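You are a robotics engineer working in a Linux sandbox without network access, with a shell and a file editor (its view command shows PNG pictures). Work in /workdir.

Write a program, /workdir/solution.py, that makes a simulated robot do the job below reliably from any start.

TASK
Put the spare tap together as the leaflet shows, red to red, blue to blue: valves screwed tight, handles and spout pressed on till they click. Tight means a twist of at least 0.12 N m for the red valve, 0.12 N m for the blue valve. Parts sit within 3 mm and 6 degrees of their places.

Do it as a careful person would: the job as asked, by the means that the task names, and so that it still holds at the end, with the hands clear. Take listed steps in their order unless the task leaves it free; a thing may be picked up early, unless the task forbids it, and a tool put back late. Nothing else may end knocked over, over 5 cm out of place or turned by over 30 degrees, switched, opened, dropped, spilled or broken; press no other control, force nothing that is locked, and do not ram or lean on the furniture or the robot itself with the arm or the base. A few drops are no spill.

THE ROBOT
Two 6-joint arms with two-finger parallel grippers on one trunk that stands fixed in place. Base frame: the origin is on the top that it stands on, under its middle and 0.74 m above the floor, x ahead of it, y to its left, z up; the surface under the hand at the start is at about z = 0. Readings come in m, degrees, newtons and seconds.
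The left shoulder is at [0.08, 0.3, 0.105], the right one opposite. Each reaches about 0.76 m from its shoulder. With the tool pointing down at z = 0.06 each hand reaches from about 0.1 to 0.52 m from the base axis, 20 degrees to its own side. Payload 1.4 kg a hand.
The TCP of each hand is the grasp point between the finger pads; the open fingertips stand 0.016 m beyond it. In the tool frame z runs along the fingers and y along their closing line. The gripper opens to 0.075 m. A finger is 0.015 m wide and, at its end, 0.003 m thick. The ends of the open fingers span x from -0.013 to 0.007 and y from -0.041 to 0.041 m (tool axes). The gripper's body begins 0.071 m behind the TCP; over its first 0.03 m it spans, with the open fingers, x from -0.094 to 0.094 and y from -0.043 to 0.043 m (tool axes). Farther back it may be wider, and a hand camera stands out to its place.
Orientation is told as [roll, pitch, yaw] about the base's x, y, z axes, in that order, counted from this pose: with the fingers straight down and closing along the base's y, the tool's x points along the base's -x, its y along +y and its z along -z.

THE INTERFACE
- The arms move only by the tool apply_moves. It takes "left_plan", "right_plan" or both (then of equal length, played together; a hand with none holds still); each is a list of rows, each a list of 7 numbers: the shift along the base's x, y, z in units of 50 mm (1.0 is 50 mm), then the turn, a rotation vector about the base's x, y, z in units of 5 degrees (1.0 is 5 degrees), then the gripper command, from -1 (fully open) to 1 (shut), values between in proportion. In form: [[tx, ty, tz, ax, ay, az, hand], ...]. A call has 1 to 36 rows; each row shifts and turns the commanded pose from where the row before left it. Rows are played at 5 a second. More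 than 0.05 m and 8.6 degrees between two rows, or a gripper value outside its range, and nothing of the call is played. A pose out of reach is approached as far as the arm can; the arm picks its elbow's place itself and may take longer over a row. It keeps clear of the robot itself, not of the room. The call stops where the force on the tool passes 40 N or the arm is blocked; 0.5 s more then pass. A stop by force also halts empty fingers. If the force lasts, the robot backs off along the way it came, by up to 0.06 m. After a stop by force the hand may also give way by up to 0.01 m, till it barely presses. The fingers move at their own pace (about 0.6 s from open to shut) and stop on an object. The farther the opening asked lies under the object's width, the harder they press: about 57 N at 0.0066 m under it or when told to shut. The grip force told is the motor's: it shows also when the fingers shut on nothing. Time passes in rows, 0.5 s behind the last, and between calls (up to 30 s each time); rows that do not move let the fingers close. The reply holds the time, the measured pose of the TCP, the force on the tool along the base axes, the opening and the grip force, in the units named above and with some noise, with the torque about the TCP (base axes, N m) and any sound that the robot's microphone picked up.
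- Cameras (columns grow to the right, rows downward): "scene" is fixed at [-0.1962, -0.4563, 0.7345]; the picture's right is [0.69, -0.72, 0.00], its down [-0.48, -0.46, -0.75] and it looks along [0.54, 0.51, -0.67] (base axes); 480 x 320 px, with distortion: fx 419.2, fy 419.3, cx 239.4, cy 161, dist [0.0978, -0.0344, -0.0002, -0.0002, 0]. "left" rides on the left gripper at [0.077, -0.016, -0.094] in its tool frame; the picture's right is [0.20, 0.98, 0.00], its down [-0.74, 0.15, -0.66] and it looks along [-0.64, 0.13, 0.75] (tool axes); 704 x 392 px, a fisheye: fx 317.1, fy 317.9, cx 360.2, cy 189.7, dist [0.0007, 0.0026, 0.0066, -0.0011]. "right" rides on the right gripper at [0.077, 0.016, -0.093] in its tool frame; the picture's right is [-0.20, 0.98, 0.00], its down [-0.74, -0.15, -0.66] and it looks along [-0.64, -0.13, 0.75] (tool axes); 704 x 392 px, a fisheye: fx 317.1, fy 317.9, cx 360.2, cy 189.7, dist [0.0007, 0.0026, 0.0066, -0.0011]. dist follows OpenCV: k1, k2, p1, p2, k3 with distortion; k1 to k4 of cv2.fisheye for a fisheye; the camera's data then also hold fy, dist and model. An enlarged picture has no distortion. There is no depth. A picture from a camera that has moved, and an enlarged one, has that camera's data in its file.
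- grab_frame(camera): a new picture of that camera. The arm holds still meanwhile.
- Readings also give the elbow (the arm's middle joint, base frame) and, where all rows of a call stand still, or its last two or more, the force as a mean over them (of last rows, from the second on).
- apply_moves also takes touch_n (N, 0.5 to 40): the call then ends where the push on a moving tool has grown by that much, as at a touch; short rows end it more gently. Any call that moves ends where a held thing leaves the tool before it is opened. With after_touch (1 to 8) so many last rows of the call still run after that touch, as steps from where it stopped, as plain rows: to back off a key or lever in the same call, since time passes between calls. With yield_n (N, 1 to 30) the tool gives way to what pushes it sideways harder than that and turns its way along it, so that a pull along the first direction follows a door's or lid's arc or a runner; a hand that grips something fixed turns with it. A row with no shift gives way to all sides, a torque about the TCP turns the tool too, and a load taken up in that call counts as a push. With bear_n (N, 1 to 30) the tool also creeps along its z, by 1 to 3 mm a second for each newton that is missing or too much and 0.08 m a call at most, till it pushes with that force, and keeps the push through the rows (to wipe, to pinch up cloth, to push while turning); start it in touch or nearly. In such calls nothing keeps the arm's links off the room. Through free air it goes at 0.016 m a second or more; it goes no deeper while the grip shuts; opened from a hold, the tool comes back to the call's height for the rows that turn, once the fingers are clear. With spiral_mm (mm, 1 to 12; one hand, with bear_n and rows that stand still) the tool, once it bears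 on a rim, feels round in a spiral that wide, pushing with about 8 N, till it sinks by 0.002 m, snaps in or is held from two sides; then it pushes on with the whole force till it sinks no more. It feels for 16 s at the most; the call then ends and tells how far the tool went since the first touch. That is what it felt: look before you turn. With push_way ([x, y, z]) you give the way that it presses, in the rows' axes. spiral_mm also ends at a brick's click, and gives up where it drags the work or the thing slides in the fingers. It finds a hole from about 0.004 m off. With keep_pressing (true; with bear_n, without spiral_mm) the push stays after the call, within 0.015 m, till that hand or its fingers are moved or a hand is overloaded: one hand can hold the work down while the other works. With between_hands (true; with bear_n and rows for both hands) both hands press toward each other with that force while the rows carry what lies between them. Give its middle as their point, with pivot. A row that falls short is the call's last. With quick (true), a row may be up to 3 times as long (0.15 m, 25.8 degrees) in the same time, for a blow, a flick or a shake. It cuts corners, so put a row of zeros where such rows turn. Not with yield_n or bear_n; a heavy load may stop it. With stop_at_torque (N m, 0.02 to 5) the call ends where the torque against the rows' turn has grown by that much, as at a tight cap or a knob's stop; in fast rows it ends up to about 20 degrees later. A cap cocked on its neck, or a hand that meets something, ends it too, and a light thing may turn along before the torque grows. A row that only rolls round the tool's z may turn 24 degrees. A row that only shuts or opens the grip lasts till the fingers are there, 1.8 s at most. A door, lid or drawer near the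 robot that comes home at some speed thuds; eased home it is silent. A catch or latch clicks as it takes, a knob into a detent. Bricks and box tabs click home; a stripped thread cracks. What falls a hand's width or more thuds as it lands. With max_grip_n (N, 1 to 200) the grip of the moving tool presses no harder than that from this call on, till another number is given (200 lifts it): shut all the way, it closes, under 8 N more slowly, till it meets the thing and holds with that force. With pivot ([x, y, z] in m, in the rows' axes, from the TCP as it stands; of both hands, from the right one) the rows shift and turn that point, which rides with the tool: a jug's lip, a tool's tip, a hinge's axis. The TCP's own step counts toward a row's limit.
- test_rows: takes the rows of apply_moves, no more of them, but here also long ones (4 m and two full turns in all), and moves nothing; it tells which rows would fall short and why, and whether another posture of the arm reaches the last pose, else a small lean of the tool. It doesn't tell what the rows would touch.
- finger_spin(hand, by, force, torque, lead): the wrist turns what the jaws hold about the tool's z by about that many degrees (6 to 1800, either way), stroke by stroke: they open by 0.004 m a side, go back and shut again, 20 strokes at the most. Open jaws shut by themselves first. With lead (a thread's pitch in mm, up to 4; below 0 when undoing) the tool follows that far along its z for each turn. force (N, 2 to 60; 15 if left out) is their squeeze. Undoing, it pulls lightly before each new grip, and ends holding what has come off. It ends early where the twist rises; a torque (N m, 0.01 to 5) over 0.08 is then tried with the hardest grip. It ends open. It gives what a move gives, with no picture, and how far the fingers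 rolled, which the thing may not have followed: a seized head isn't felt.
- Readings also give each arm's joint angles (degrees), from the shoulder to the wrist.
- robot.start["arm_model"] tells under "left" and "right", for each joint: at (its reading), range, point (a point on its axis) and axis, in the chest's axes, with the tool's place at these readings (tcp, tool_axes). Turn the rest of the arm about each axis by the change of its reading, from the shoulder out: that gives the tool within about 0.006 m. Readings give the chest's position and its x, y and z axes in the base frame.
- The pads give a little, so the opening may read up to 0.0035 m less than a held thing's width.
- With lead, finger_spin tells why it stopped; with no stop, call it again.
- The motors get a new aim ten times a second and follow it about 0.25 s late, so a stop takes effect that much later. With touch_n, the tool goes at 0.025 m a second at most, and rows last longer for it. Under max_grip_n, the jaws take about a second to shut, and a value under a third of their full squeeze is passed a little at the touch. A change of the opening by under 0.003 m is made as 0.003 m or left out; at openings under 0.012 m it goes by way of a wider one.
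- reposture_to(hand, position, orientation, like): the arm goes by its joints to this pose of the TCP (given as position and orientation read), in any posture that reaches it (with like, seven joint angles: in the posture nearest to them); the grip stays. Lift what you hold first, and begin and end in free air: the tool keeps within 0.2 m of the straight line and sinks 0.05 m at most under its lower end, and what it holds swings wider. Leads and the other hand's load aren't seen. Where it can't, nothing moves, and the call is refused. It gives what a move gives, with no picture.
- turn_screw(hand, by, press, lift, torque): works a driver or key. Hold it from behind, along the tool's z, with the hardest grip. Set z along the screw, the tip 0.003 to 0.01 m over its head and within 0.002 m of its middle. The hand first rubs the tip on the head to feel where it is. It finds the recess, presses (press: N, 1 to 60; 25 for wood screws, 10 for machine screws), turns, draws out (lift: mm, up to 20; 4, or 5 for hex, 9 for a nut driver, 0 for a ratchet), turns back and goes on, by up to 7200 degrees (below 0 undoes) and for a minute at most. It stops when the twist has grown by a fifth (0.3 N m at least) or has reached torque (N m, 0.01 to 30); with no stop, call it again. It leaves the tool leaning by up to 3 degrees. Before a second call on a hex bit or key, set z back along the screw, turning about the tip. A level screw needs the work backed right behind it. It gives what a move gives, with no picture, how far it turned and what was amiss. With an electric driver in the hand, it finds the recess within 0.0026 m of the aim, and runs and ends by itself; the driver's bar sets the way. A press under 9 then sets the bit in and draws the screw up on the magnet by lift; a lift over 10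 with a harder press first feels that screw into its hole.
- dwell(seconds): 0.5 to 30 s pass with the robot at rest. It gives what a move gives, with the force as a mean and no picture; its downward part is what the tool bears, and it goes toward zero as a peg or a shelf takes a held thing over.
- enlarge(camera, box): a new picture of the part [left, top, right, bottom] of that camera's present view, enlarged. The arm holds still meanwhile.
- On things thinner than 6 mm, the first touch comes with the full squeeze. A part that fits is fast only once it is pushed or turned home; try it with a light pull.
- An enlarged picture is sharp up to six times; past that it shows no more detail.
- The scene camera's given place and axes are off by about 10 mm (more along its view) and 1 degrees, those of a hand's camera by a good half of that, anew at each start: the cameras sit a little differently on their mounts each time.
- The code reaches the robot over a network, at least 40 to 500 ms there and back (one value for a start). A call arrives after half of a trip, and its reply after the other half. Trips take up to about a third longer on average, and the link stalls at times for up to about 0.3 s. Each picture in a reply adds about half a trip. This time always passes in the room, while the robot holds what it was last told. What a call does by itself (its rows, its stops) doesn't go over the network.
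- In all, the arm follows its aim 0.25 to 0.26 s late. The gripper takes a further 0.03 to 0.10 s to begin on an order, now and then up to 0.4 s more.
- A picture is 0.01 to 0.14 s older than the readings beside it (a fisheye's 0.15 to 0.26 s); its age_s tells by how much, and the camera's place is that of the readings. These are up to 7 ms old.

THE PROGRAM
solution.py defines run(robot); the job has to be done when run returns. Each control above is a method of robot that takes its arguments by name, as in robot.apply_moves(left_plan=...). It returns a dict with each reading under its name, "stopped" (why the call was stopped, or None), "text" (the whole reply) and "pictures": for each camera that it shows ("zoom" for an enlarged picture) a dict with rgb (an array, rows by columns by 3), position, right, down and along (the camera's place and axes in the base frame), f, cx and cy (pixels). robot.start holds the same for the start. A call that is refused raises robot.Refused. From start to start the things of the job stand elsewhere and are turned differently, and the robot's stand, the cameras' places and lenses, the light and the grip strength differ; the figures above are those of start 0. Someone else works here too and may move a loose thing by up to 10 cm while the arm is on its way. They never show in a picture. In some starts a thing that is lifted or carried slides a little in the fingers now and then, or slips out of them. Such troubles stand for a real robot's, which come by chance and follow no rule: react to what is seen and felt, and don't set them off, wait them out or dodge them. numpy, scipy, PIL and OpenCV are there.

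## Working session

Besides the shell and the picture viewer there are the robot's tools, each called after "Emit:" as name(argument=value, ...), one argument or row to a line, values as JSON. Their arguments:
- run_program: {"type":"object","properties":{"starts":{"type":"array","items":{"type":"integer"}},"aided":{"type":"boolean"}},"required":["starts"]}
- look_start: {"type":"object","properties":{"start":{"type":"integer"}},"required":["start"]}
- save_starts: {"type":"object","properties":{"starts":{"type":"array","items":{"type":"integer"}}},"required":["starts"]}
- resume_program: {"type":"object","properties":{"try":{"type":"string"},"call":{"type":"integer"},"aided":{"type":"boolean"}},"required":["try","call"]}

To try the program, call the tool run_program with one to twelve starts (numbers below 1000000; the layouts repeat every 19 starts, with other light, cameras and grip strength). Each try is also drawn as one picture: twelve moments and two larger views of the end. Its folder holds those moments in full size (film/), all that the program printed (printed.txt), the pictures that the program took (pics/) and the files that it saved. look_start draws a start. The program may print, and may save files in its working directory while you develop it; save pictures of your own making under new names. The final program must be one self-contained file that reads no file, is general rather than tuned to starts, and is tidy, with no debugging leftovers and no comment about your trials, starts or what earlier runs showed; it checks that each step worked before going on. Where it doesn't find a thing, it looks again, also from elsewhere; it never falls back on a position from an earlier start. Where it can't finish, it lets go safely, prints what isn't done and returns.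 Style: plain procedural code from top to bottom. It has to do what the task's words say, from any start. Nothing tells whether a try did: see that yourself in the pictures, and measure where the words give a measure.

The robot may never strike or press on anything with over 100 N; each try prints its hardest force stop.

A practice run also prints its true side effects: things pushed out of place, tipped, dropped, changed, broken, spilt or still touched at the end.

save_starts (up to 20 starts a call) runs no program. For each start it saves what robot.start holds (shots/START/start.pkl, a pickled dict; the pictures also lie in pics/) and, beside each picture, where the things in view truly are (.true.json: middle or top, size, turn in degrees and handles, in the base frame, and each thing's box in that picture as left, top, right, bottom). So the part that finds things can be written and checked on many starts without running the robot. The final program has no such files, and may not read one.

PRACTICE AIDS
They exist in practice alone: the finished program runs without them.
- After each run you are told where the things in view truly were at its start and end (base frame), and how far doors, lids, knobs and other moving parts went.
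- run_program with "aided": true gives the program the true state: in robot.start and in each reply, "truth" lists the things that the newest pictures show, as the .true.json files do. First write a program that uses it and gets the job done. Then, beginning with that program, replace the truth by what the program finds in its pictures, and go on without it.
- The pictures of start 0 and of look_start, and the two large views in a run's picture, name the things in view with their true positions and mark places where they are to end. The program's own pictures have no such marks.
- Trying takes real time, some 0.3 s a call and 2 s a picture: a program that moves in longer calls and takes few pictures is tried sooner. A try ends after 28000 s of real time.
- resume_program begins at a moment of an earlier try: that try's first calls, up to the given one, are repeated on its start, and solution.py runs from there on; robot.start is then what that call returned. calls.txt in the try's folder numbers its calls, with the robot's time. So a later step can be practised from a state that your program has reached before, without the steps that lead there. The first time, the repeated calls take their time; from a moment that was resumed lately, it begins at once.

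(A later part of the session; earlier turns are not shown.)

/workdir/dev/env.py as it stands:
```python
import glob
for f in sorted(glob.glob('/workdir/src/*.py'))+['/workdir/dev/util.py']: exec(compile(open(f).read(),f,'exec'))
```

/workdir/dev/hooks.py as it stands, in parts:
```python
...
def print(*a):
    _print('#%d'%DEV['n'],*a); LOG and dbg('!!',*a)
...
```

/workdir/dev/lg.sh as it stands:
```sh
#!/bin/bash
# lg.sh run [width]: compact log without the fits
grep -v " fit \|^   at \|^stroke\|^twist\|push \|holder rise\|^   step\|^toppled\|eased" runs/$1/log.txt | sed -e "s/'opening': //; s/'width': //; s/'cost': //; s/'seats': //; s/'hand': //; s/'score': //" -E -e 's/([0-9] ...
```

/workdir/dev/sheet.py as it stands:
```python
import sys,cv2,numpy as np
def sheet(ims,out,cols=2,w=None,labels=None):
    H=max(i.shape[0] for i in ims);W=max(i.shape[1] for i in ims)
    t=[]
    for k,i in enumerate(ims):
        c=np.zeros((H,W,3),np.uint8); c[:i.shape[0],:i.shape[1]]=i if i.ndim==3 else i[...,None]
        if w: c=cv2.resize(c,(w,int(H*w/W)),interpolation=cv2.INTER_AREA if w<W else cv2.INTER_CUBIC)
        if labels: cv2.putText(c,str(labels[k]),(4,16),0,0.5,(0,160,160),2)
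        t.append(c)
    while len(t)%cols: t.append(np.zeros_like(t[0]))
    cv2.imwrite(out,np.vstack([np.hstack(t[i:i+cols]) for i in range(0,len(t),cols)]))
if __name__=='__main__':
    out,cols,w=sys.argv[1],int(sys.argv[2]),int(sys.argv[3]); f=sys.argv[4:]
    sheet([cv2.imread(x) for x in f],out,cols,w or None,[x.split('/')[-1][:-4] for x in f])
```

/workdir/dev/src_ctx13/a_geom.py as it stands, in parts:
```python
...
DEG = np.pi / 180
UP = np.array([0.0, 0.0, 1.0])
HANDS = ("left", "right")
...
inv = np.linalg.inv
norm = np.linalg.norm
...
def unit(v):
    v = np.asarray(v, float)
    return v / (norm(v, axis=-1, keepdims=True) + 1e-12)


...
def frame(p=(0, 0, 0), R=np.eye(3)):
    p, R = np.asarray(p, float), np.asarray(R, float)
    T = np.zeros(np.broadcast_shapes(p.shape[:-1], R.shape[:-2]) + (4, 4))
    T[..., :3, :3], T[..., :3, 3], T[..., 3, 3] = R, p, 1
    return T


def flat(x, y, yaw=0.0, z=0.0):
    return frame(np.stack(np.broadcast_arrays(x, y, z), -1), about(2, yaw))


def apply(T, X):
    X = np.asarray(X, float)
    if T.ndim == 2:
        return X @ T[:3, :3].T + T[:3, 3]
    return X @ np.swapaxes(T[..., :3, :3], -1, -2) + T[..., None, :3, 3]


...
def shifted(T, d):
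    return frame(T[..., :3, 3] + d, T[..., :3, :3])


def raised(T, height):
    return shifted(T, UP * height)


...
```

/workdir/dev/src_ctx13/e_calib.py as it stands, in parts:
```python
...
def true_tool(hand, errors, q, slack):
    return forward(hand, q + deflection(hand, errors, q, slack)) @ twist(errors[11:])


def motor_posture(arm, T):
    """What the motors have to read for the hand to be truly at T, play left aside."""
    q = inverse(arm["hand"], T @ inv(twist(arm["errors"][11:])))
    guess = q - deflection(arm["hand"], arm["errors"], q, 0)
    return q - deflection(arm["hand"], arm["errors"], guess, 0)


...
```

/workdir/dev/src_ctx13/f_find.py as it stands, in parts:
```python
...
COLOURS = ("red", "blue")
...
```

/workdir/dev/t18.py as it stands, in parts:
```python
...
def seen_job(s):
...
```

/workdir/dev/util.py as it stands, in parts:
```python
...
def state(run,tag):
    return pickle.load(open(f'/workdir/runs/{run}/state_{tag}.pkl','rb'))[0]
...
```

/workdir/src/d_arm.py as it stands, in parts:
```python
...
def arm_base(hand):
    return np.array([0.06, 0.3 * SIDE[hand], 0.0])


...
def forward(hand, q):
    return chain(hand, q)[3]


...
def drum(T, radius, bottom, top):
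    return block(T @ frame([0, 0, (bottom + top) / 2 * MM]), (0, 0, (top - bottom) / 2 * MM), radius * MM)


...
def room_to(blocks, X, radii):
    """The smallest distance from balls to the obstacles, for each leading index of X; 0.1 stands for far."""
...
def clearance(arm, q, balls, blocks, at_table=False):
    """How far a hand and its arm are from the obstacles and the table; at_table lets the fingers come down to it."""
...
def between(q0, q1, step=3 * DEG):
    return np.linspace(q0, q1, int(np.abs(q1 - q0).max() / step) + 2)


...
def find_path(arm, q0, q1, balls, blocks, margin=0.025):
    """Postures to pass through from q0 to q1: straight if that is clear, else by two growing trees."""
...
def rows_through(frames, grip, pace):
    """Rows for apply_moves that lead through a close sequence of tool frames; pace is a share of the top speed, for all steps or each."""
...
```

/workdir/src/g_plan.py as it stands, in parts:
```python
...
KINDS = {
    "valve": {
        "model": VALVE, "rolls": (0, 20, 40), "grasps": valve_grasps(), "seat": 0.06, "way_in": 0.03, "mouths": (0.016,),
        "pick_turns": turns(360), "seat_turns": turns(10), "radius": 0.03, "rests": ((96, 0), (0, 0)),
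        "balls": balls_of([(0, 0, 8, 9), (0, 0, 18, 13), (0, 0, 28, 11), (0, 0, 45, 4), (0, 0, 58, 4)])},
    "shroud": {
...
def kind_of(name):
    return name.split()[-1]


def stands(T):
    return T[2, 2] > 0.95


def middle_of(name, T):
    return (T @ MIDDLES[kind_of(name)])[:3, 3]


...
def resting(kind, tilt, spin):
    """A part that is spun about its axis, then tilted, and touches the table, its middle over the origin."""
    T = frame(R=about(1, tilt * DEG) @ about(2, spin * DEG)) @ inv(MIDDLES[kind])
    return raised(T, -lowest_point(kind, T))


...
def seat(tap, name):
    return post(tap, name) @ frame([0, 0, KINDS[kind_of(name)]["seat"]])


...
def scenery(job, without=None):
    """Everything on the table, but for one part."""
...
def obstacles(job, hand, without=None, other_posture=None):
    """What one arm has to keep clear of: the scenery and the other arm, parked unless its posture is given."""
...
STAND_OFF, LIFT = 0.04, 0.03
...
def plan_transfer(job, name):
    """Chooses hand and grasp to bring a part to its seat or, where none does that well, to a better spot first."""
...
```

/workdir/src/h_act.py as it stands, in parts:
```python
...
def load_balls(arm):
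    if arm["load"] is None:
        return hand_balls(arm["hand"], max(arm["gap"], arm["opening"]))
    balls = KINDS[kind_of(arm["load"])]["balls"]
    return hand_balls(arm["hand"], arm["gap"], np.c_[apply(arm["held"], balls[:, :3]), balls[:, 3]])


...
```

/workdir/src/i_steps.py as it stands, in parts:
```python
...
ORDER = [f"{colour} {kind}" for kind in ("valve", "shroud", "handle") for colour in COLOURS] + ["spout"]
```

Emit:
run_program(
  starts=[48,49,52,58,63,79],
)

```text
start 48: the program ran to its end; ended at 1500 s after 657 calls; force stops 0; side effects: none; picture: runs/053_start48/film.png
truly, at the start (base frame, m): valve shroud middle [0.448, 0.256, 0.014], turned 39.0 degrees; valve shroud middle [0.469, 0.335, 0.014], turned 179.0 degrees; red valve middle [0.262, -0.09, 0.013], turned 93.0 degrees; red cross handle middle [0.135, 0.522, 0.014], turned -121.0 degrees; blue valve middle [0.415, -0.125, 0.013], turned 77.0 degrees; blue cross handle middle [0.378, 0.366, 0.014], turned -91.0 degrees; swan spout middle [0.397, 0.069, 0.089], turned -104.0 degrees; tap leaflet middle [0.608, 0.138, 0.133], turned -89.0 degrees; valve holder middle [0.435, -0.013, 0.014], turned -100.0 degrees; filter spout middle [0.387, 0.648, 0.085], turned -30.0 degrees; spout holder middle [0.36, 0.68, 0.013], turned -90.0 degrees; hose connector middle [0.32, 0.68, 0.036], turned -90.0 degrees; flow knob middle [0.23, 0.68, 0.011], turned -90.0 degrees
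truly, at the end (base frame, m): valve shroud middle [0.289, 0.259, 0.09], turned 9.0 degrees; valve shroud middle [0.289, 0.102, 0.09], turned -156.0 degrees; red cross handle middle [0.29, 0.258, 0.12], turned 0.0 degrees; blue cross handle middle [0.29, 0.102, 0.12], turned -89.0 degrees; swan spout middle [0.241, 0.179, 0.145], turned -89.0 degrees; filter spout middle [0.387, 0.648, 0.085], turned -30.0 degrees; flow knob middle [0.23, 0.68, 0.011], turned -90.0 degrees; spout holder middle [0.36, 0.68, 0.013], turned -90.0 degrees
#333 blue shroud: the blue shroud isn't where it was
#415 red handle: the left arm was stopped on its way: stopped in row 9 (left hand): the held thing left the tool; the commanded pose is now the measured one
#444 red handle: the red handle isn't where it was
#657 DONE 7

start 49: the program ran to its end; ended at 847 s after 472 calls; force stops 0; side effects: none; picture: runs/053_start49/film.png
truly, at the start (base frame, m): valve shroud middle [0.467, 0.36, 0.014], turned -2.0 degrees; valve shroud middle [0.147, 0.29, 0.014], turned 104.0 degrees; red valve middle [0.453, -0.039, 0.013], turned 111.0 degrees; red cross handle middle [0.406, 0.21, 0.014], turned -48.0 degrees; blue valve middle [0.34, -0.335, 0.011], turned -62.0 degrees; blue cross handle middle [0.273, 0.279, 0.014], turned -108.0 degrees; swan spout middle [0.274, -0.099, 0.089], turned -99.0 degrees; valve holder middle [0.319, -0.176, 0.014], turned -95.0 degrees; filter spout middle [0.387, 0.548, 0.085], turned -30.0 degrees; tap leaflet middle [0.608, 0.092, 0.133], turned -87.0 degrees; spout holder middle [0.36, 0.58, 0.013], turned -90.0 degrees; hose connector middle [0.32, 0.58, 0.036], turned -90.0 degrees; flow knob middle [0.23, 0.58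, 0.011], turned -90.0 degrees; filter housing middle [0.425, 0.685, 0.051], turned -90.0 degrees; filter housing middle [0.33, 0.685, 0.051], turned -90.0 degrees; filter housing middle [0.235, 0.685, 0.051], turned -90.0 degrees
truly, at the end (base frame, m): valve shroud middle [0.291, 0.158, 0.09], turned -15.0 degrees; valve shroud middle [0.291, 0.002, 0.09], turned 105.0 degrees; red cross handle middle [0.29, 0.158, 0.12], turned -90.0 degrees; blue cross handle middle [0.29, 0.002, 0.12], turned -180.0 degrees; swan spout middle [0.241, 0.08, 0.145], turned -90.0 degrees; filter spout middle [0.387, 0.548, 0.085], turned -30.0 degrees; hose connector middle [0.32, 0.58, 0.036], turned -90.0 degrees; flow knob middle [0.23, 0.58, 0.011], turned -90.0 degrees; spout holder middle [0.36, 0.58, 0.013], turned -90.0 degrees; filter housing middle [0.235, 0.685, 0.051], turned -90.0 degrees; valve holder middle [0.318, -0.176, 0.014], turned -94.0 degrees; filter housing middle [0.33, 0.685, 0.051], turned -90.0 degrees; filter housing middle [0.425, 0.685, 0.051], turned -90.0 degrees
#472 DONE 7

start 52: the program ran to its end; ended at 1247 s after 571 calls; force stops 0; side effects: none; picture: runs/053_start52/film.png
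truly, at the start (base frame, m): valve shroud middle [0.189, 0.146, 0.014], turned 34.0 degrees; valve shroud middle [0.216, 0.492, 0.014], turned 92.0 degrees; red valve middle [0.405, -0.178, 0.013], turned 175.0 degrees; red cross handle middle [0.421, 0.254, 0.014], turned 89.0 degrees; blue valve middle [0.406, -0.034, 0.012], turned -159.0 degrees; blue cross handle middle [0.191, 0.404, 0.014], turned 14.0 degrees; swan spout middle [0.292, -0.014, 0.089], turned -78.0 degrees; valve holder middle [0.362, -0.071, 0.014], turned -74.0 degrees; tap leaflet middle [0.59, 0.086, 0.133], turned -89.0 degrees; filter spout middle [0.387, 0.648, 0.085], turned -30.0 degrees; hose connector middle [0.32, 0.68, 0.036], turned -90.0 degrees; spout holder middle [0.36, 0.68, 0.013], turned -90.0 degrees; flow knob middle [0.23, 0.68, 0.011], turned -90.0 degrees
truly, at the end (base frame, m): valve shroud middle [0.29, 0.259, 0.09], turned 64.0 degrees; valve shroud middle [0.29, 0.102, 0.09], turned -58.0 degrees; red cross handle middle [0.29, 0.258, 0.12], turned 91.0 degrees; blue cross handle middle [0.29, 0.102, 0.12], turned 0.0 degrees; swan spout middle [0.241, 0.18, 0.145], turned -90.0 degrees; filter spout middle [0.387, 0.648, 0.085], turned -30.0 degrees; hose connector middle [0.32, 0.68, 0.036], turned -90.0 degrees; flow knob middle [0.23, 0.68, 0.011], turned -90.0 degrees; spout holder middle [0.36, 0.68, 0.013], turned -90.0 degrees
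#571 DONE 7

start 58: the program ran to its end; ended at 929 s after 496 calls; force stops 0; side effects: none; picture: runs/053_start58/film.png
truly, at the start (base frame, m): valve shroud middle [0.229, 0.424, 0.014], turned 11.0 degrees; red valve middle [0.389, -0.229, 0.013], turned 84.0 degrees; red cross handle middle [0.071, 0.148, 0.014], turned -144.0 degrees; blue valve middle [0.228, -0.217, 0.011], turned -5.0 degrees; blue cross handle middle [0.3, 0.31, 0.014], turned -42.0 degrees; swan spout middle [0.234, -0.157, 0.089], turned -88.0 degrees; valve holder middle [0.293, -0.225, 0.014], turned -84.0 degrees; filter spout middle [0.337, 0.498, 0.085], turned -30.0 degrees; spout holder middle [0.31, 0.53, 0.013], turned -90.0 degrees; hose connector middle [0.27, 0.53, 0.036], turned -90.0 degrees; tap leaflet middle [0.539, 0.025, 0.133], turned -90.0 degrees; flow knob middle [0.18, 0.53, 0.011], turned -90.0 degrees; filter housing middle [0.375, 0.635, 0.051], turned -90.0 degrees; filter housing middle [0.28, 0.635, 0.051], turned -90.0 degrees; filter housing middle [0.185, 0.635, 0.051], turned -90.0 degrees
truly, at the end (base frame, m): valve shroud middle [0.241, -0.048, 0.09], turned 14.0 degrees; valve shroud middle [0.24, 0.108, 0.09], turned -63.0 degrees; red cross handle middle [0.24, 0.108, 0.12], turned -179.0 degrees; blue cross handle middle [0.24, -0.048, 0.12], turned 180.0 degrees; swan spout middle [0.191, 0.03, 0.145], turned -90.0 degrees; filter spout middle [0.337, 0.498, 0.085], turned -30.0 degrees; hose connector middle [0.27, 0.53, 0.036], turned -90.0 degrees; spout holder middle [0.31, 0.53, 0.013], turned -90.0 degrees; flow knob middle [0.18, 0.53, 0.011], turned -90.0 degrees; valve holder middle [0.293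, -0.225, 0.014], turned -84.0 degrees; filter housing middle [0.28, 0.635, 0.051], turned -90.0 degrees; filter housing middle [0.185, 0.635, 0.051], turned -90.0 degrees; filter housing middle [0.375, 0.635, 0.051], turned -90.0 degrees
#496 DONE 7

start 63: the program ran to its end; ended at 1186 s after 566 calls; force stops 0; side effects: none; picture: runs/053_start63/film.png
truly, at the start (base frame, m): valve shroud middle [0.263, 0.348, 0.014], turned -27.0 degrees; red valve middle [0.16, -0.214, 0.013], turned 73.0 degrees; red cross handle middle [0.343, 0.241, 0.014], turned 26.0 degrees; blue valve middle [0.399, -0.21, 0.013], turned 164.0 degrees; blue cross handle middle [0.353, 0.114, 0.014], turned 30.0 degrees; swan spout middle [0.175, -0.112, 0.089], turned -101.0 degrees; valve holder middle [0.217, -0.191, 0.014], turned -97.0 degrees; tap leaflet middle [0.564, 0.097, 0.133], turned -90.0 degrees; filter spout middle [0.337, 0.598, 0.085], turned -30.0 degrees; spout holder middle [0.31, 0.63, 0.013], turned -90.0 degrees; hose connector middle [0.27, 0.63, 0.036], turned -90.0 degrees; flow knob middle [0.18, 0.63, 0.011], turned -90.0 degrees; filter housing middle [0.375, 0.735, 0.051], turned -90.0 degrees
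truly, at the end (base frame, m): valve shroud middle [0.24, 0.208, 0.09], turned -41.0 degrees; valve shroud middle [0.239, 0.052, 0.09], turned 125.0 degrees; red cross handle middle [0.24, 0.208, 0.12], turned 1.0 degrees; blue cross handle middle [0.24, 0.052, 0.12], turned -90.0 degrees; swan spout middle [0.191, 0.13, 0.145], turned -90.0 degrees; filter spout middle [0.337, 0.598, 0.085], turned -30.0 degrees; hose connector middle [0.27, 0.63, 0.036], turned -90.0 degrees; valve holder middle [0.217, -0.192, 0.014], turned -97.0 degrees; spout holder middle [0.31, 0.63, 0.013], turned -90.0 degrees; flow knob middle [0.18, 0.63, 0.011], turned -90.0 degrees; filter housing middle [0.28, 0.735, 0.051], turned -90.0 degrees; filter housing middle [0.185, 0.735, 0.051], turned -90.0 degrees; filter housing middle [0.375, 0.735, 0.051], turned -90.0 degrees
#566 DONE 7

start 79: the program ran to its end; ended at 1610 s after 506 calls; force stops 0; side effects: none; picture: runs/053_start79/film.png
truly, at the start (base frame, m): valve shroud middle [0.192, 0.127, 0.014], turned 67.0 degrees; valve shroud middle [0.111, -0.036, 0.014], turned 20.0 degrees; red valve middle [0.187, -0.737, 0.011], turned -68.0 degrees; red cross handle middle [0.1, 0.119, 0.014], turned -46.0 degrees; blue valve middle [0.421, -0.242, 0.013], turned -97.0 degrees; blue cross handle middle [0.355, 0.08, 0.014], turned -10.0 degrees; swan spout middle [0.291, -0.357, 0.025], turned -34.0 degrees; filter spout middle [0.387, 0.348, 0.085], turned -30.0 degrees; hose connector middle [0.32, 0.38, 0.036], turned -90.0 degrees; spout holder middle [0.36, 0.38, 0.013], turned -90.0 degrees; valve holder middle [0.236, -0.415, 0.1], turned 10.0 degrees; flow knob middle [0.23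, 0.38, 0.011], turned -90.0 degrees; tap leaflet middle [0.574, -0.103, 0.133], turned -90.0 degrees; filter housing middle [0.425, 0.485, 0.051], turned -90.0 degrees; filter housing middle [0.33, 0.485, 0.051], turned -90.0 degrees; filter housing middle [0.235, 0.485, 0.051], turned -90.0 degrees
truly, at the end (base frame, m): valve shroud middle [0.192, 0.127, 0.014], turned 67.0 degrees; valve shroud middle [0.111, -0.036, 0.014], turned 20.0 degrees; red valve middle [0.663, -0.344, 0.011], turned 85.0 degrees; red cross handle middle [0.1, 0.119, 0.014], turned -46.0 degrees; blue valve middle [0.421, -0.242, 0.013], turned -97.0 degrees; blue cross handle middle [0.355, 0.08, 0.014], turned -10.0 degrees; swan spout middle [0.291, -0.357, 0.025], turned -34.0 degrees; valve holder middle [0.236, -0.415, 0.1], turned 10.0 degrees; filter spout middle [0.387, 0.348, 0.085], turned -30.0 degrees; filter housing middle [0.235, 0.485, 0.051], turned -90.0 degrees; filter housing middle [0.33, 0.485, 0.051], turned -90.0 degrees; hose connector middle [0.32, 0.38, 0.036], turned -90.0 degrees; flow knob middle [0.23, 0.38, 0.011], turned -90.0 degrees; spout holder middle [0.36, 0.38, 0.013], turned -90.0 degrees
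#40 red valve: the right arm was stopped on its way: stopped in row 24 (right hand): the held thing left the tool; the commanded pose is now the measured one
#53 red valve: no hand can get at the red valve
#81 red valve: no camera gets near enough
#111 red valve: no hand can get at the red valve
#139 red valve: no camera gets near enough
#169 red valve: no hand can get at the red valve
#197 red valve: no camera gets near enough
#229 red valve: no hand can get at the red valve
#257 red valve: no camera gets near enough
#287 red valve: no camera gets near enough
#291 red valve: the left arm didn't get where it should
#295 red valve: the left arm didn't get where it should
#297 red valve: the left arm didn't get where it should
#312 red valve: no camera gets near enough
#328 red valve: no hand can get at the red valve
#356 red valve: no camera gets near enough
#390 red valve: the left arm didn't get where it should
#390 red valve: no camera gets near enough
#401 red valve: no camera gets near enough
#401 red valve: no camera gets near enough
#411 red valve: no camera gets near enough
#411 red valve: no camera gets near enough
#411 red valve: no camera gets near enough
#411 red valve: the red valve is nowhere to be seen
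#439 red valve: no camera gets near enough
#469 red valve: no camera gets near enough
#473 red valve: the left arm didn't get where it should
#477 red valve: no camera gets near enough
#497 red valve: no camera gets near enough
#505 red valve: the red valve is nowhere to be seen
#505 NOT DONE red valve
#506 DONE 0
```

```bash
cd /workdir; dev/lg.sh 053_start79 260 | head -40; python3 dev/sheet.py v/a.jpg 2 700 runs/053_start79/film/00_*.png runs/053_start79/film/01_*.png runs/053_start79/film/02_*.png runs/053_start79/film/11_*.png; ls runs/053_start79/pics | sed -n '40,110p' | grep png | tr '\n' ' '
```

```text
holder flat/toppled 0.45 0.83
{'spout': array([ 245., -404., 34.]), 'blue valve': array([ 420., -197., 15.]), 'red valve': array([ 181., -744., 15.]), 'blue handle': array([343., 92., 0.]), 'red handle': array([ 86., 121., 0.]), 'red shroud': array([104., -34., 0.]), 'blue shroud': array([
== mark red_valve call 19 t 29.0
score 1.66
red valve {0.04, 0.02, 0.12, True, 1.66, 'right', 'to_seat': True} [-0.91 0. -0.42] [ 0.28 -0.03 0.06]
gap 0.02 0.02 [ 0.9 -1.3 1.8]
 #40 right {} F [0.5, 0.0, -0.1] gap 0.0 | heard: thud stopped in row 24 (right hand): the held thing left the tool
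!! red valve: the right arm was stopped on its way: stopped in row 24 (right hand): the held thing left the tool; the commanded pose is now the measured one
likeliest red valve [0. 0. 0. 0. 0. 0. 0. 0. 0. 0. 0. 0.] [ 482.7 -356.2 14. ] [-0.99 -0.02 -0.14]
likeliest red valve [0.72 0.72 0.72 0.72 0.72 0.29 0.28 0.27 0.27 0.27 0.26 0. ] [ 670.73 -325.65 0.21] [-0.99 -0.01 -0.13]
score -9
!! red valve: no hand can get at the red valve
holder flat/toppled 0.34 0.82
!! red valve: no camera gets near enough
score -9
!! red valve: no hand can get at the red valve
holder flat/toppled 0.35 0.82
!! red valve: no camera gets near enough
score -9
!! red valve: no hand can get at the red valve
holder flat/toppled 0.36 0.83
!! red valve: no camera gets near enough
score -9
!! red valve: no hand can get at the red valve
holder flat/toppled 0.37 0.83
!! red valve: no camera gets near enough
!! red valve: no camera gets near enough
 #289 left {} F [-2.0, -4.6, 3.1] gap 0.07 | left hand out of reach, approached as far as the arm can: row 33 (row 33: the arm would meet the robot's body; short by 0.00 m and 6.0 degrees)
 #290 left {} F [-2.2, -5.5, 2.4] gap 0.07 | left hand out of reach, approached as far as the arm can: row 1 (row 1: the arm would meet the robot's body; short by 0.00 m and 3.0 degrees)
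travel missed [-84.61 -30.68 128.5 79.08 -9.77 -38.37] [-131.41 -6.39 128.55 83.97 -5.1 -23.87] [array([ 59.06, -38.07, 103.28, 82.89, -23.95, -110.22]), array([ 6.79, -46. , 114.85, 83. , -11.47, -67.74]), array([-87.81, -31.07, 129.81, 83. , -6.88, -38.37]),
 #291 left {} F [-1.5, -4.8, 2.0] gap 0.07 | left hand out of reach, approached as far as the arm can: row 1 (row 1: the arm would meet the robot's body; short by 0.01 m and 6.0 degrees)
travel missed [-84.61 -30.68 128.5 79.08 -9.77 -38.37] [-131.41 -6.39 128.55 83.97 -5.1 -23.87] [array([-84.61, -30.68, 128.5 , 79.08, -9.77, -38.37]), array([-99.09, -26.73, 129.64, 81.57, -8.2 , -32.1 ]), array([-111.24, -19.9 , 129.66, 82.31, -6.69, -28.02]
!! red valve: the left arm didn't get where it should
 #292 left {} F [-1.6, -4.9, 2.5] gap 0.07 | left hand out of reach, approached as far as the arm can: row 1 (row 1: the arm would meet the robot's body; short by 0.01 m and 6.0 degrees)
 #293 left {} F [0.7, -6.7, 2.4] gap 0.07 | left hand out of reach, approached as far as the arm can: row 8 (row 8: the arm would meet the robot's body; short by 0.00 m and 4.0 degrees)
travel missed [-94.9 -42.29 133.66 75.67 -3.46 -77.45] [133.71 -10.14 129.44 83.22 2.43 -54.33] [array([-84.61, -30.68, 128.5 , 79.08, -9.77, -38.37]), array([ 0.47, -27.05, 133.14, 83. , 7.6 , -30.23]), array([ 61.11, -24.36, 130.37, 83. , 13.86, -30.33]), ar
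 #294 left {} F [1.6, -7.3, 3.4] gap 0.07 | left hand out of reach, approached as far as the arm can: row 1 (row 1: the arm would meet the robot's body; short by 0.00 m and 2.0 degrees)
 #295 left {} F [1.4, -7.5, 3.4] gap 0.07 | left hand out of reach, approached as far as the arm can: row 1 (row 1: the arm would meet the robot's body; short by 0.00 m and 4.0 degrees)
travel missed [-95.09 -42.38 133.69 75.71 -3.35 -77.94] [133.71 -10.14 129.44 83.22 2.43 -54.33] [array([-94.9 , -42.29, 133.66, 75.67, -3.46, -77.45]), array([-45.97, -39.43, 127.73, 83. , 3.18, -65.01]), array([ 17.19, -37.91, 130.74, 83. , 10.74, -48.98]), 
!! red valve: the left arm didn't get where it should
039_right.png 040_zoom.png 049_right.png 050_zoom.png 056_right.png 057_zoom.png 060_right.png 061_zoom.png 064_right.png 065_zoom.png 067_right.png 068_zoom.png 074_left.png 076_left.png 079_left.png 081_left.png 084_left.png 086_left.png 090_right.png 094_right.png 096_right.png 098_right.png 101_right.png 103_right.png 107_left.png 109_left.png 112_left.png 114_left.png 116_left.png 118_left.png 122_right.png 125_right.png 128_right.png 130_right.png 132_right.png 134_right.png 
```

View /workdir/v/a.jpg

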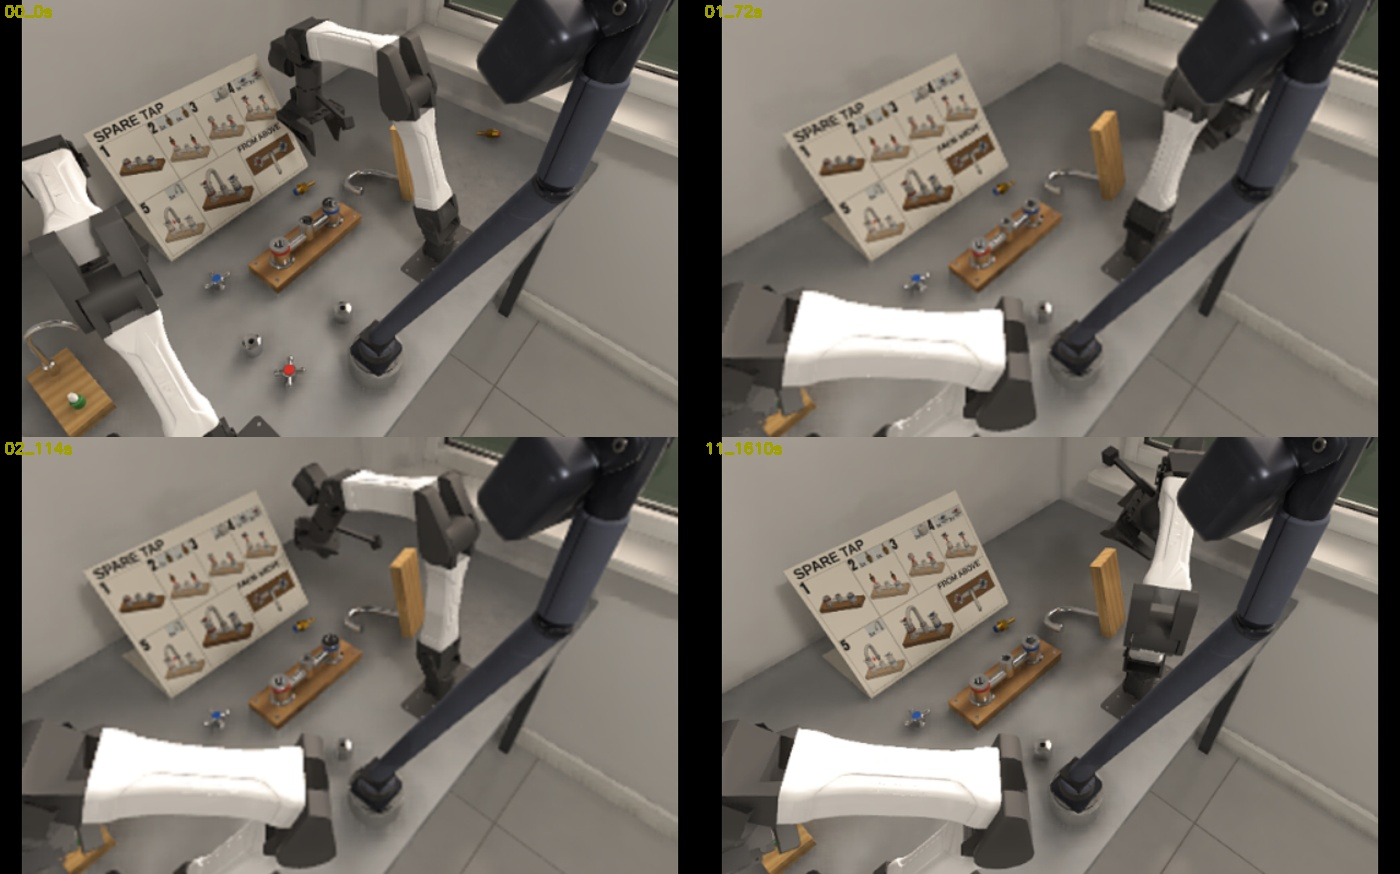

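```bash
cd /workdir; cat > dev/t81.py <<'E'
exec(open('dev/t18.py').read().split("if __name__")[0])
def carry(job,n):
    p=plan_transfer(job,n); arm=job['arms'][p['hand']]
    arm.update(load=n,held=inv(p['tool']),gap=p['width'],opening=0,slack=np.zeros(6))
    q0=motor_posture(arm,raised(p['start']@p['tool'],LIFT+0.02*(n=='spout'))); arm['q']=q0
    q1=motor_posture(arm,raised(p['end']@p['tool'],KINDS[kind_of(n)]['way_in']+0.004 if p['to_seat'] else 0.035))
    t0=time.time(); corners=find_path(arm,q0,q1,load_balls(arm),obstacles(job,p['hand'],n)); dt=time.time()-t0
    path=np.vstack([between(a,b,2*DEG)[1:] for a,b in zip(corners[:-1],corners[1:])])
    P=(true_tool(p['hand'],arm['errors'],path,np.zeros(6))@arm['held'])[:,:3,3]; L=np.r_[0,np.cumsum(norm(np.diff(P,axis=0),axis=1))]
    pace=np.interp(clearance(arm,path,load_balls(arm),obstacles(job,p['hand'],n)),(0.015,0.06),(0.3,0.8))
    rows=len(rows_through(forward(p['hand'],np.vstack([q0,path])),0,pace))
    arm['load']=None; job['parts'][n]=p['end']
    return p,'%s L%.0f z%.0f/%.0f r%d'%(n[0]+n.split()[-1][:2],L[-1]*100,np.mean(P[:,2])*100,P[:,2].max()*100,rows)+(' (%.0fs)'%dt if dt>3 else '')
if __name__=='__main__':
  for s in sys.argv[1:]:
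    job=state(s,'red_valve') if '_' in s else seen_job(int(s)); o=[]
    for n in ORDER:
        if n not in job['parts'] or n=='spout' and not stands(job['parts'][n]): continue
        for it in range(2):
            try: p,t=carry(job,n)
            except Exception as e: o.append('X'); break
            o.append(t)
            if p['to_seat']: break
        for a in job['arms'].values(): a['load']=None
        job['parts'][n]=seat(job['tap'],n)
    print(s,' | '.join(o),flush=True)
E
(timeout 560 python3 dev/t81.py 053_start79 0 1 4 5 7 > v/a.txt 2>&1 &  timeout 560 python3 dev/t81.py 8 9 10 11 12 14 > v/b.txt 2>&1; wait); cat v/a.txt v/b.txt; grep -h "held thing left" runs/*/log.txt | grep "#" | sed -E 's/ +/ /g; s/F \[.*\] gap//; s/the held thing left the tool//' | cut -c1-110 | tail -40
```

```text
053_start79 rva L83 z12/14 r39 | bva L15 z9/10 r41 | rsh L21 z9/13 r38 | bsh L36 z12/15 r19 | rha L27 z10/14 r15 | bha L32 z10/14 r17
0 rva L54 z12/17 r46 | bva L28 z8/10 r45 | rsh L17 z10/13 r20 | bsh L41 z10/14 r18 | rha L15 z9/14 r10 | bha L46 z9/14 r25 | ssp L26 z12/15 r13
1 rva L40 z8/9 r48 | bva L24 z6/6 r25 | bva L43 z10/14 r49 | rsh L33 z10/14 r39 | bsh L39 z10/13 r52 | rha L20 z9/14 r17 | bha L40 z9/14 r32 | ssp L22 z11/12 r12
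4 rva L28 z9/12 r42 | bva L55 z17/20 r45 | bva L42 z11/15 r32 | rsh L23 z10/13 r23 | bsh L42 z9/14 r42 | rha L19 z9/14 r11 | bha L33 z8/14 r47 | ssp L1 z7/8 r7 | ssp L24 z11/12 r13
5 rva L49 z9/11 r56 | bva L59 z13/21 r31 | bva L44 z10/13 r32 | rsh L19 z10/13 r56 | bsh L36 z9/13 r24 | rha L20 z9/14 r40 | bha L22 z9/14 r14 | ssp L30 z13/16 r14
7 rva L24 z10/12 r40 | bva L10 z7/9 r49 | rsh L23 z10/13 r12 | bsh L47 z9/13 r56 | rha L38 z10/14 r18 | bha L15 z10/14 r15 | ssp L21 z11/12 r12
8 rva L18 z7/10 r51 | bva L20 z9/10 r59 | rsh L15 z10/13 r17 | bsh L35 z11/14 r16 | rha L25 z9/14 r15 | bha L31 z13/17 r23 | ssp L25 z11/13 r13
9 rva L30 z8/9 r65 | bva L38 z7/9 r31 | rsh L18 z10/13 r13 | bsh L39 z10/14 r21 | rha L17 z9/14 r28 | bha L17 z10/14 r11 | ssp L26 z15/18 r18
10 rva L39 z10/13 r31 | bva L13 z4/5 r50 | bva L32 z6/9 r42 | rsh L21 z10/13 r11 | bsh L24 z10/13 r15 | rha L32 z8/14 r24 | bha L29 z9/14 r17 | ssp L20 z11/12 r10
11 rva L29 z8/9 r46 | bva L56 z15/22 r34 | rsh L29 z10/13 r14 | bsh L36 z11/15 r18 | rha L16 z9/14 r45 | bha L35 z13/15 r19 | ssp L21 z12/13 r12
12 rva L55 z10/14 r39 | bva L50 z16/21 r26 | bva L44 z12/21 r31 | rsh L18 z9/13 r74 | bsh L35 z13/16 r26 | rha L24 z9/14 r25 | bha L32 z9/14 r17 | ssp L25 z11/12 r13
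14 rva L22 z6/7 r39 | rva L57 z11/15 r36 | bva L36 z13/17 r22 | bva L45 z11/19 r35 | rsh L19 z10/13 r12 | bsh L45 z11/15 r22 | rha L17 z10/14 r29 | bha L40 z12/16 r47 | ssp L1 z7/8 r7 | ssp L21 z11/12 r11
 #164 right {}  0.0 | stopped in row 5 (right hand): 
 #346 left {}  0.0 | stopped in row 4 (left hand): 
 #477 left {}  0.0 | stopped in row 5 (left hand): 
 #38 left {}  0.0 | stopped in row 5 (left hand): 
 #168 left {}  0.0 | stopped in row 5 (left hand): 
 #322 left {}  0.0 | stopped in row 7 (left hand): 
 #450 left {}  0.0 | heard: thud stopped in row 11 (left hand): 
 #133 right {}  0.0 | stopped in row 5 (right hand): 
 #378 left {}  0.0 | stopped in row 11 (left hand): 
 #30 left {}  0.0 | stopped in row 5 (left hand): 
 #163 right {}  0.0 | stopped in row 4 (right hand): 
 #192 right {}  0.0 | stopped in row 11 (right hand): 
 #482 left {}  0.0 | stopped in row 5 (left hand): 
 #64 left {}  0.0 | stopped in row 9 (left hand): 
 #79 left {}  0.0 | stopped in row 5 (left hand): 
 #155 left {}  0.0 | stopped in row 9 (left hand): 
 #352 left {}  0.0 | stopped in row 5 (left hand): 
 #62 right {}  0.0 | stopped in row 7 (right hand): 
 #210 right {}  0.0 | stopped in row 4 (right hand): 
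 #413 left {}  0.0 | stopped in row 5 (left hand): 
 #344 left {}  0.0 | stopped in row 6 (left hand): 
 #84 left {}  0.0 | stopped in row 7 (left hand): 
 #521 left {}  0.0 | stopped in row 4 (left hand): 
 #629 right {}  0.0 | stopped in row 5 (right hand): 
 #611 right {}  0.0 | stopped in row 7 (right hand): 
 #85 left {}  0.0 | stopped in row 9 (left hand): 
 #539 right {}  0.0 | stopped in row 4 (right hand): 
 #415 left {}  0.0 | stopped in row 9 (left hand): 
 #40 right {}  0.0 | heard: thud stopped in row 24 (right hand): 
```

```bash
cd /workdir; grep -n "LEAFLET" src/b_*.py src/f_find.py | head; grep -n "def find_leaflet" -A22 src/f_find.py; python3 dev/sheet.py v/a.jpg 2 700 runs/053_start79/pics/056_right.png runs/053_start79/pics/060_right.png runs/053_start79/pics/064_right.png runs/053_start79/pics/067_right.png
```

```text
src/b_parts.py:27:LEAFLET = [wire([(0, -209, 4), (0, 209, 4), (150, 209, 263), (150, -209, 263), (0, -209, 4)])]
src/f_find.py:31:        cam["taken"] |= model_mask(cam, LEAFLET, job["things"]["leaflet"], 0)
src/f_find.py:227:    return on_table(fit(cams, LEAFLET, T[score.argmax()], ON_TABLE, (7, 5, 3))[0])
214:def find_leaflet(cams):
215-    """The pose of the leaflet's easel: paper that is lighter and warmer than what lies round it."""
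216-    rim = [(0, y, 0, 1) for y in np.linspace(-0.19, 0.19, 10)]
217-    rim += [(s, side * 0.209, -side, 0) for side in (-1, 1) for s in np.linspace(0.02, 0.2, 6)]
218-    slope = np.array([0.5, 0, 0.866])
219-    edge, inward = (np.array([s * slope + [0, y, 0] for s, y in pairs])
220-                    for pairs in ([r[:2] for r in rim], [(r[3], r[2]) for r in rim]))
221-    T = flat(*np.meshgrid(np.arange(0.36, 0.58, 0.008), np.arange(-0.45, 0.5, 0.008), np.arange(-9, 10, 3) * DEG)).reshape(-1, 4, 4)
222-    score = 0
223-    for cam in cams:
224-        paper = cv2.dilate(cam["light"] + 2 * np.minimum(cam["yellow"], 0.12), np.ones((3, 3)))
225-        a, b = (project(cam, apply(T, edge + s * inward)) for s in (0.008, -0.012))
226-        score += (np.clip(sample(paper, a) - sample(paper, b), -0.3, 0.3) * (shows(cam, a) & shows(cam, b))).sum(1)
227-    return on_table(fit(cams, LEAFLET, T[score.argmax()], ON_TABLE, (7, 5, 3))[0])
228-
229-
230-SPOUT_HOLE = frame([-0.07, 0, 0.027])
231-
232-
233-def flipped(holder):
234-    """The four poses of the holder that fill the same room."""
235-    return holder @ HOLDER[0]["T"] @ frame(R=[np.eye(3), *(about(axis, np.pi) for axis in range(3))]) @ inv(HOLDER[0]["T"])
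236-
```

View /workdir/v/a.jpg

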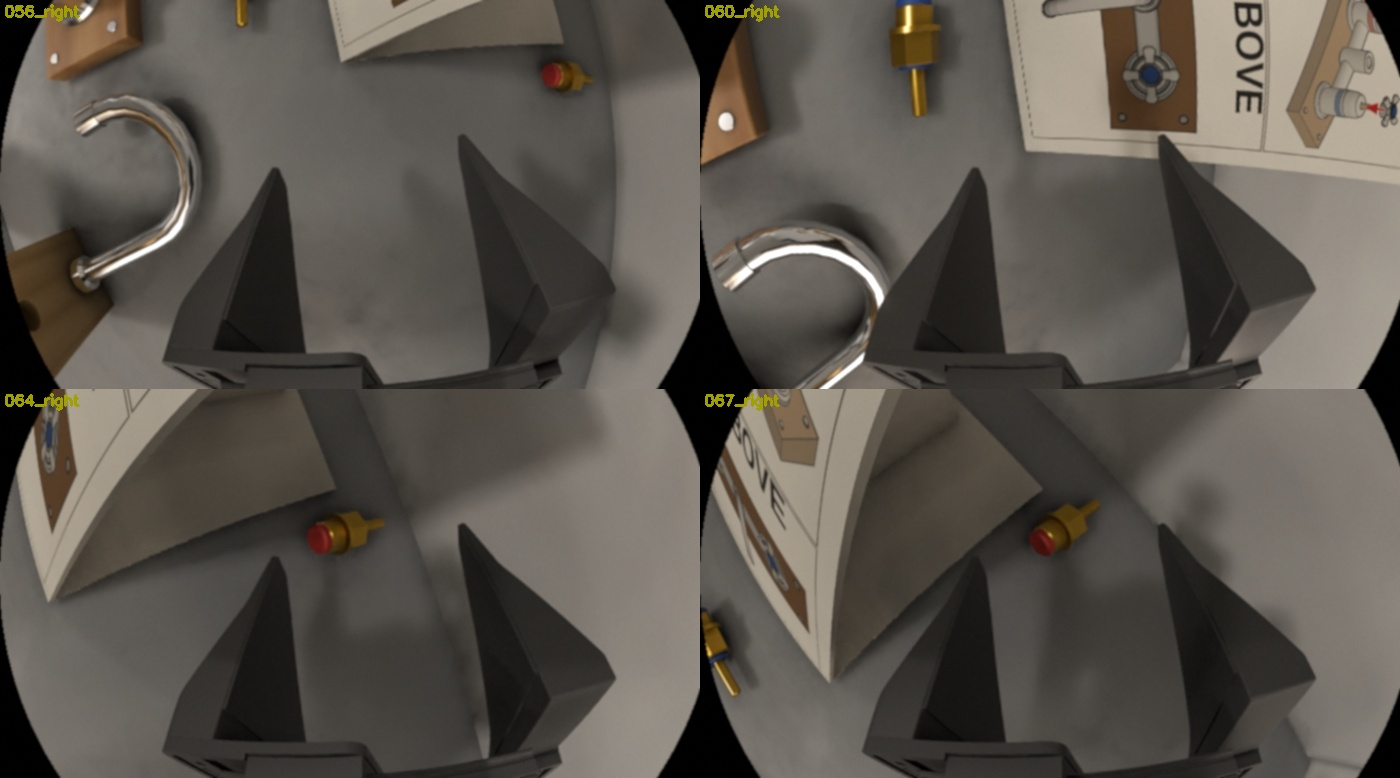

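```bash
cd /workdir; cat > dev/t82.py <<'E'
exec(open('dev/t18.py').read().split("if __name__")[0])
def samples(kind,count,seed=0):
    rng=np.random.default_rng(seed); out=[]
    while len(out)<count:
        s=int(rng.choice([0,1,4,5,6,7,8,9,10,11,12,13,14,15,16,17,18])); job=seen_job(s); n=rng.choice(COLOURS)+' '+kind
        if len(job['parts'])<7: continue
        for m in ORDER[:ORDER.index(n)]: job['parts'][m]=seat(job['tap'],m)
        a,b=job['parts'][n][:2,3],seat(job['tap'],n)[:2,3]
        p=a+(b-a)*rng.random()**2
        tilt,spin=KINDS[kind]['rests'][0 if kind=='valve' else rng.integers(len(KINDS[kind]['rests']))]
        rest=flat(0,0,rng.uniform(0,6.28))@resting(kind,tilt,spin); way=rng.uniform(0,6.28); way=np.array([np.cos(way),np.sin(way),0])
        if tilt>85 and tilt<100: way=unit(np.cross(rest[:3,2],UP))*rng.choice([-1,1])
        sc=scenery(job,n)+[drum(frame(arm_base(h)),38,0,70) for h in HANDS]; B=KINDS[kind]['balls']
        d=np.arange(0,rng.exponential(0.07)+0.001,0.001); Ts=shifted(flat(*p)@rest,d[:,None]*way)
        room=room_to(sc,apply(Ts,B[:,:3]),B[:,3])
        if room[0]<0: continue
        k=np.argmax(room<0)-1 if (room<0).any() else len(d)-1
        job['parts'][n]=Ts[k]; out.append((s,job,n,tilt,room[k]))
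    return out
if __name__=='__main__':
    kind=sys.argv[1]; R=[]
    for i,(s,job,n,tilt,room) in enumerate(samples(kind,int(sys.argv[2]))):
        p=plan_transfer(job,n); R.append(p['score']); T=job['parts'][n]
        if p['score']<-0.5:
            m=middle_of(n,T); print(i,s,n,tilt,'room %.0f'%(room*1e3),'score %.1f'%p['score'],'at',m[:2].round(2),'rel tap',(m-job['tap'][:3,3])[:2].round(3),'axis',T[:2,2].round(1),flush=True)
    print(kind,len(R),[(t,int((np.array(R)<t).sum())) for t in (0.2,-0.5,-1.5,-3,-6)])
E
(timeout 570 python3 dev/t82.py valve 100 > v/a.txt 2>&1 &  (timeout 280 python3 dev/t82.py shroud 90 > v/b.txt 2>&1; timeout 280 python3 dev/t82.py handle 90 >> v/b.txt 2>&1); wait); cat v/a.txt v/b.txt
```

```text
38 1 blue valve 96 room 0 score -0.9 at [ 0.23 -0.17] rel tap [-0.   -0.21] axis [ 0.2 -1. ]
41 1 blue valve 96 room 1 score -9.0 at [ 0.23 -0.13] rel tap [-0.   -0.17] axis [0.4 0.9]
valve 100 [(0.2, 7), (-0.5, 2), (-1.5, 1), (-3, 1), (-6, 1)]
9 7 red shroud 95 room 1 score -9.0 at [0.22 0.14] rel tap [-0.06  0.15] axis [-0.7 -0.7]
10 9 red shroud 95 room 15 score -9.0 at [0.09 0.23] rel tap [-0.13  0.05] axis [-0.7 -0.7]
20 15 red shroud 180 room 0 score -1.0 at [0.29 0.19] rel tap [0.07 0.06] axis [-0. -0.]
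28 0 blue shroud 180 room 1 score -0.6 at [0.35 0.2 ] rel tap [0.06 0.12] axis [-0. -0.]
32 7 blue shroud 95 room 11 score -9.0 at [0.05 0.23] rel tap [-0.23  0.25] axis [ 0.4 -0.9]
41 12 red shroud 95 room 0 score -9.0 at [0.21 0.36] rel tap [-0.08  0.18] axis [ 1.  -0.1]
0 16 blue handle 55 room 1 score -1.1 at [0.25 0.29] rel tap [-0.04  0.16] axis [0.8 0.1]
1 0 red handle 168 room 18 score -0.6 at [0.32 0.26] rel tap [0.04 0.18] axis [-0.2  0.1]
3 5 red handle 180 room 53 score -0.6 at [0.43 0.22] rel tap [0.14 0.19] axis [ 0. -0.]
4 11 red handle 180 room 0 score -0.7 at [0.46 0.24] rel tap [0.18 0.15] axis [0. 0.]
5 15 blue handle 0 room 42 score -9.0 at [0.1 0.2] rel tap [-0.13  0.07] axis [0. 0.]
6 9 red handle 180 room 6 score -1.0 at [0.31 0.21] rel tap [0.09 0.03] axis [-0. -0.]
7 5 red handle 168 room 37 score -0.7 at [0.44 0.21] rel tap [0.15 0.18] axis [ 0.2 -0.1]
8 5 blue handle 180 room 38 score -0.9 at [0.43 0.04] rel tap [0.14 0.01] axis [0. 0.]
9 14 blue handle 180 room 77 score -0.9 at [0.23 0.42] rel tap [-0.06  0.24] axis [ 0. -0.]
11 14 blue handle 55 room 0 score -9.0 at [0.23 0.29] rel tap [-0.06  0.11] axis [-0.7  0.4]
12 6 blue handle 180 room 5 score -0.7 at [0.31 0.1 ] rel tap [ 0.08 -0.03] axis [-0. -0.]
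14 17 blue handle 180 room 90 score -0.9 at [0.29 0.32] rel tap [0.04 0.25] axis [-0.  0.]
15 10 red handle 168 room 46 score -0.6 at [0.21 0.38] rel tap [-0.07  0.2 ] axis [0.1 0.1]
17 0 red handle 168 room 15 score -0.6 at [0.29 0.26] rel tap [0.   0.18] axis [ 0.2 -0.1]
18 16 blue handle 180 room 0 score -0.8 at [0.26 0.29] rel tap [-0.03  0.16] axis [0. 0.]
19 11 blue handle 168 room 8 score -0.7 at [0.26 0.25] rel tap [-0.03  0.17] axis [0.2 0.1]
20 17 blue handle 168 room 0 score -1.0 at [0.28 0.24] rel tap [0.03 0.16] axis [0.2 0.1]
22 15 blue handle 180 room 0 score -1.0 at [0.15 0.18] rel tap [-0.07  0.05] axis [ 0. -0.]
23 0 blue handle 180 room 0 score -0.7 at [0.24 0.24] rel tap [-0.04  0.16] axis [-0. -0.]
25 16 blue handle 180 room 46 score -0.8 at [0.25 0.34] rel tap [-0.04  0.21] axis [ 0. -0.]
26 1 red handle 180 room 50 score -0.9 at [0.1  0.07] rel tap [-0.13  0.03] axis [-0. -0.]
28 18 blue handle 180 room 75 score -0.7 at [ 0.15 -0.02] rel tap [-0.14 -0.01] axis [ 0. -0.]
29 6 blue handle 180 room 51 score -0.6 at [0.35 0.12] rel tap [ 0.12 -0.01] axis [-0.  0.]
31 15 red handle 168 room 24 score -0.9 at [0.13 0.36] rel tap [-0.1   0.22] axis [-0.2  0.1]
32 14 red handle 168 room 0 score -0.9 at [0.47 0.19] rel tap [0.17 0.01] axis [0.1 0.2]
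33 1 blue handle 168 room 69 score -0.6 at [0.29 0.26] rel tap [0.05 0.23] axis [-0.1  0.2]
34 6 blue handle 168 room 55 score -0.7 at [0.36 0.06] rel tap [ 0.13 -0.08] axis [ 0.2 -0.1]
38 7 red handle 168 room 60 score -0.9 at [0.52 0.29] rel tap [0.24 0.31] axis [-0.2  0.1]
39 10 red handle 180 room 100 score -0.7 at [0.14 0.48] rel tap [-0.14  0.3 ] axis [ 0. -0.]
40 16 red handle 180 room 45 score -0.9 at [0.41 0.2 ] rel tap [0.12 0.06] axis [ 0. -0.]
51 13 blue handle 168 room 25 score -0.6 at [0.38 0.03] rel tap [0.1  0.16] axis [-0.1 -0.1]
52 18 red handle 180 room 40 score -0.8 at [0.44 0.17] rel tap [0.15 0.18] axis [-0. -0.]
53 1 red handle 0 room 40 score -1.7 at [0.1 0.2] rel tap [-0.13  0.17] axis [0. 0.]
```

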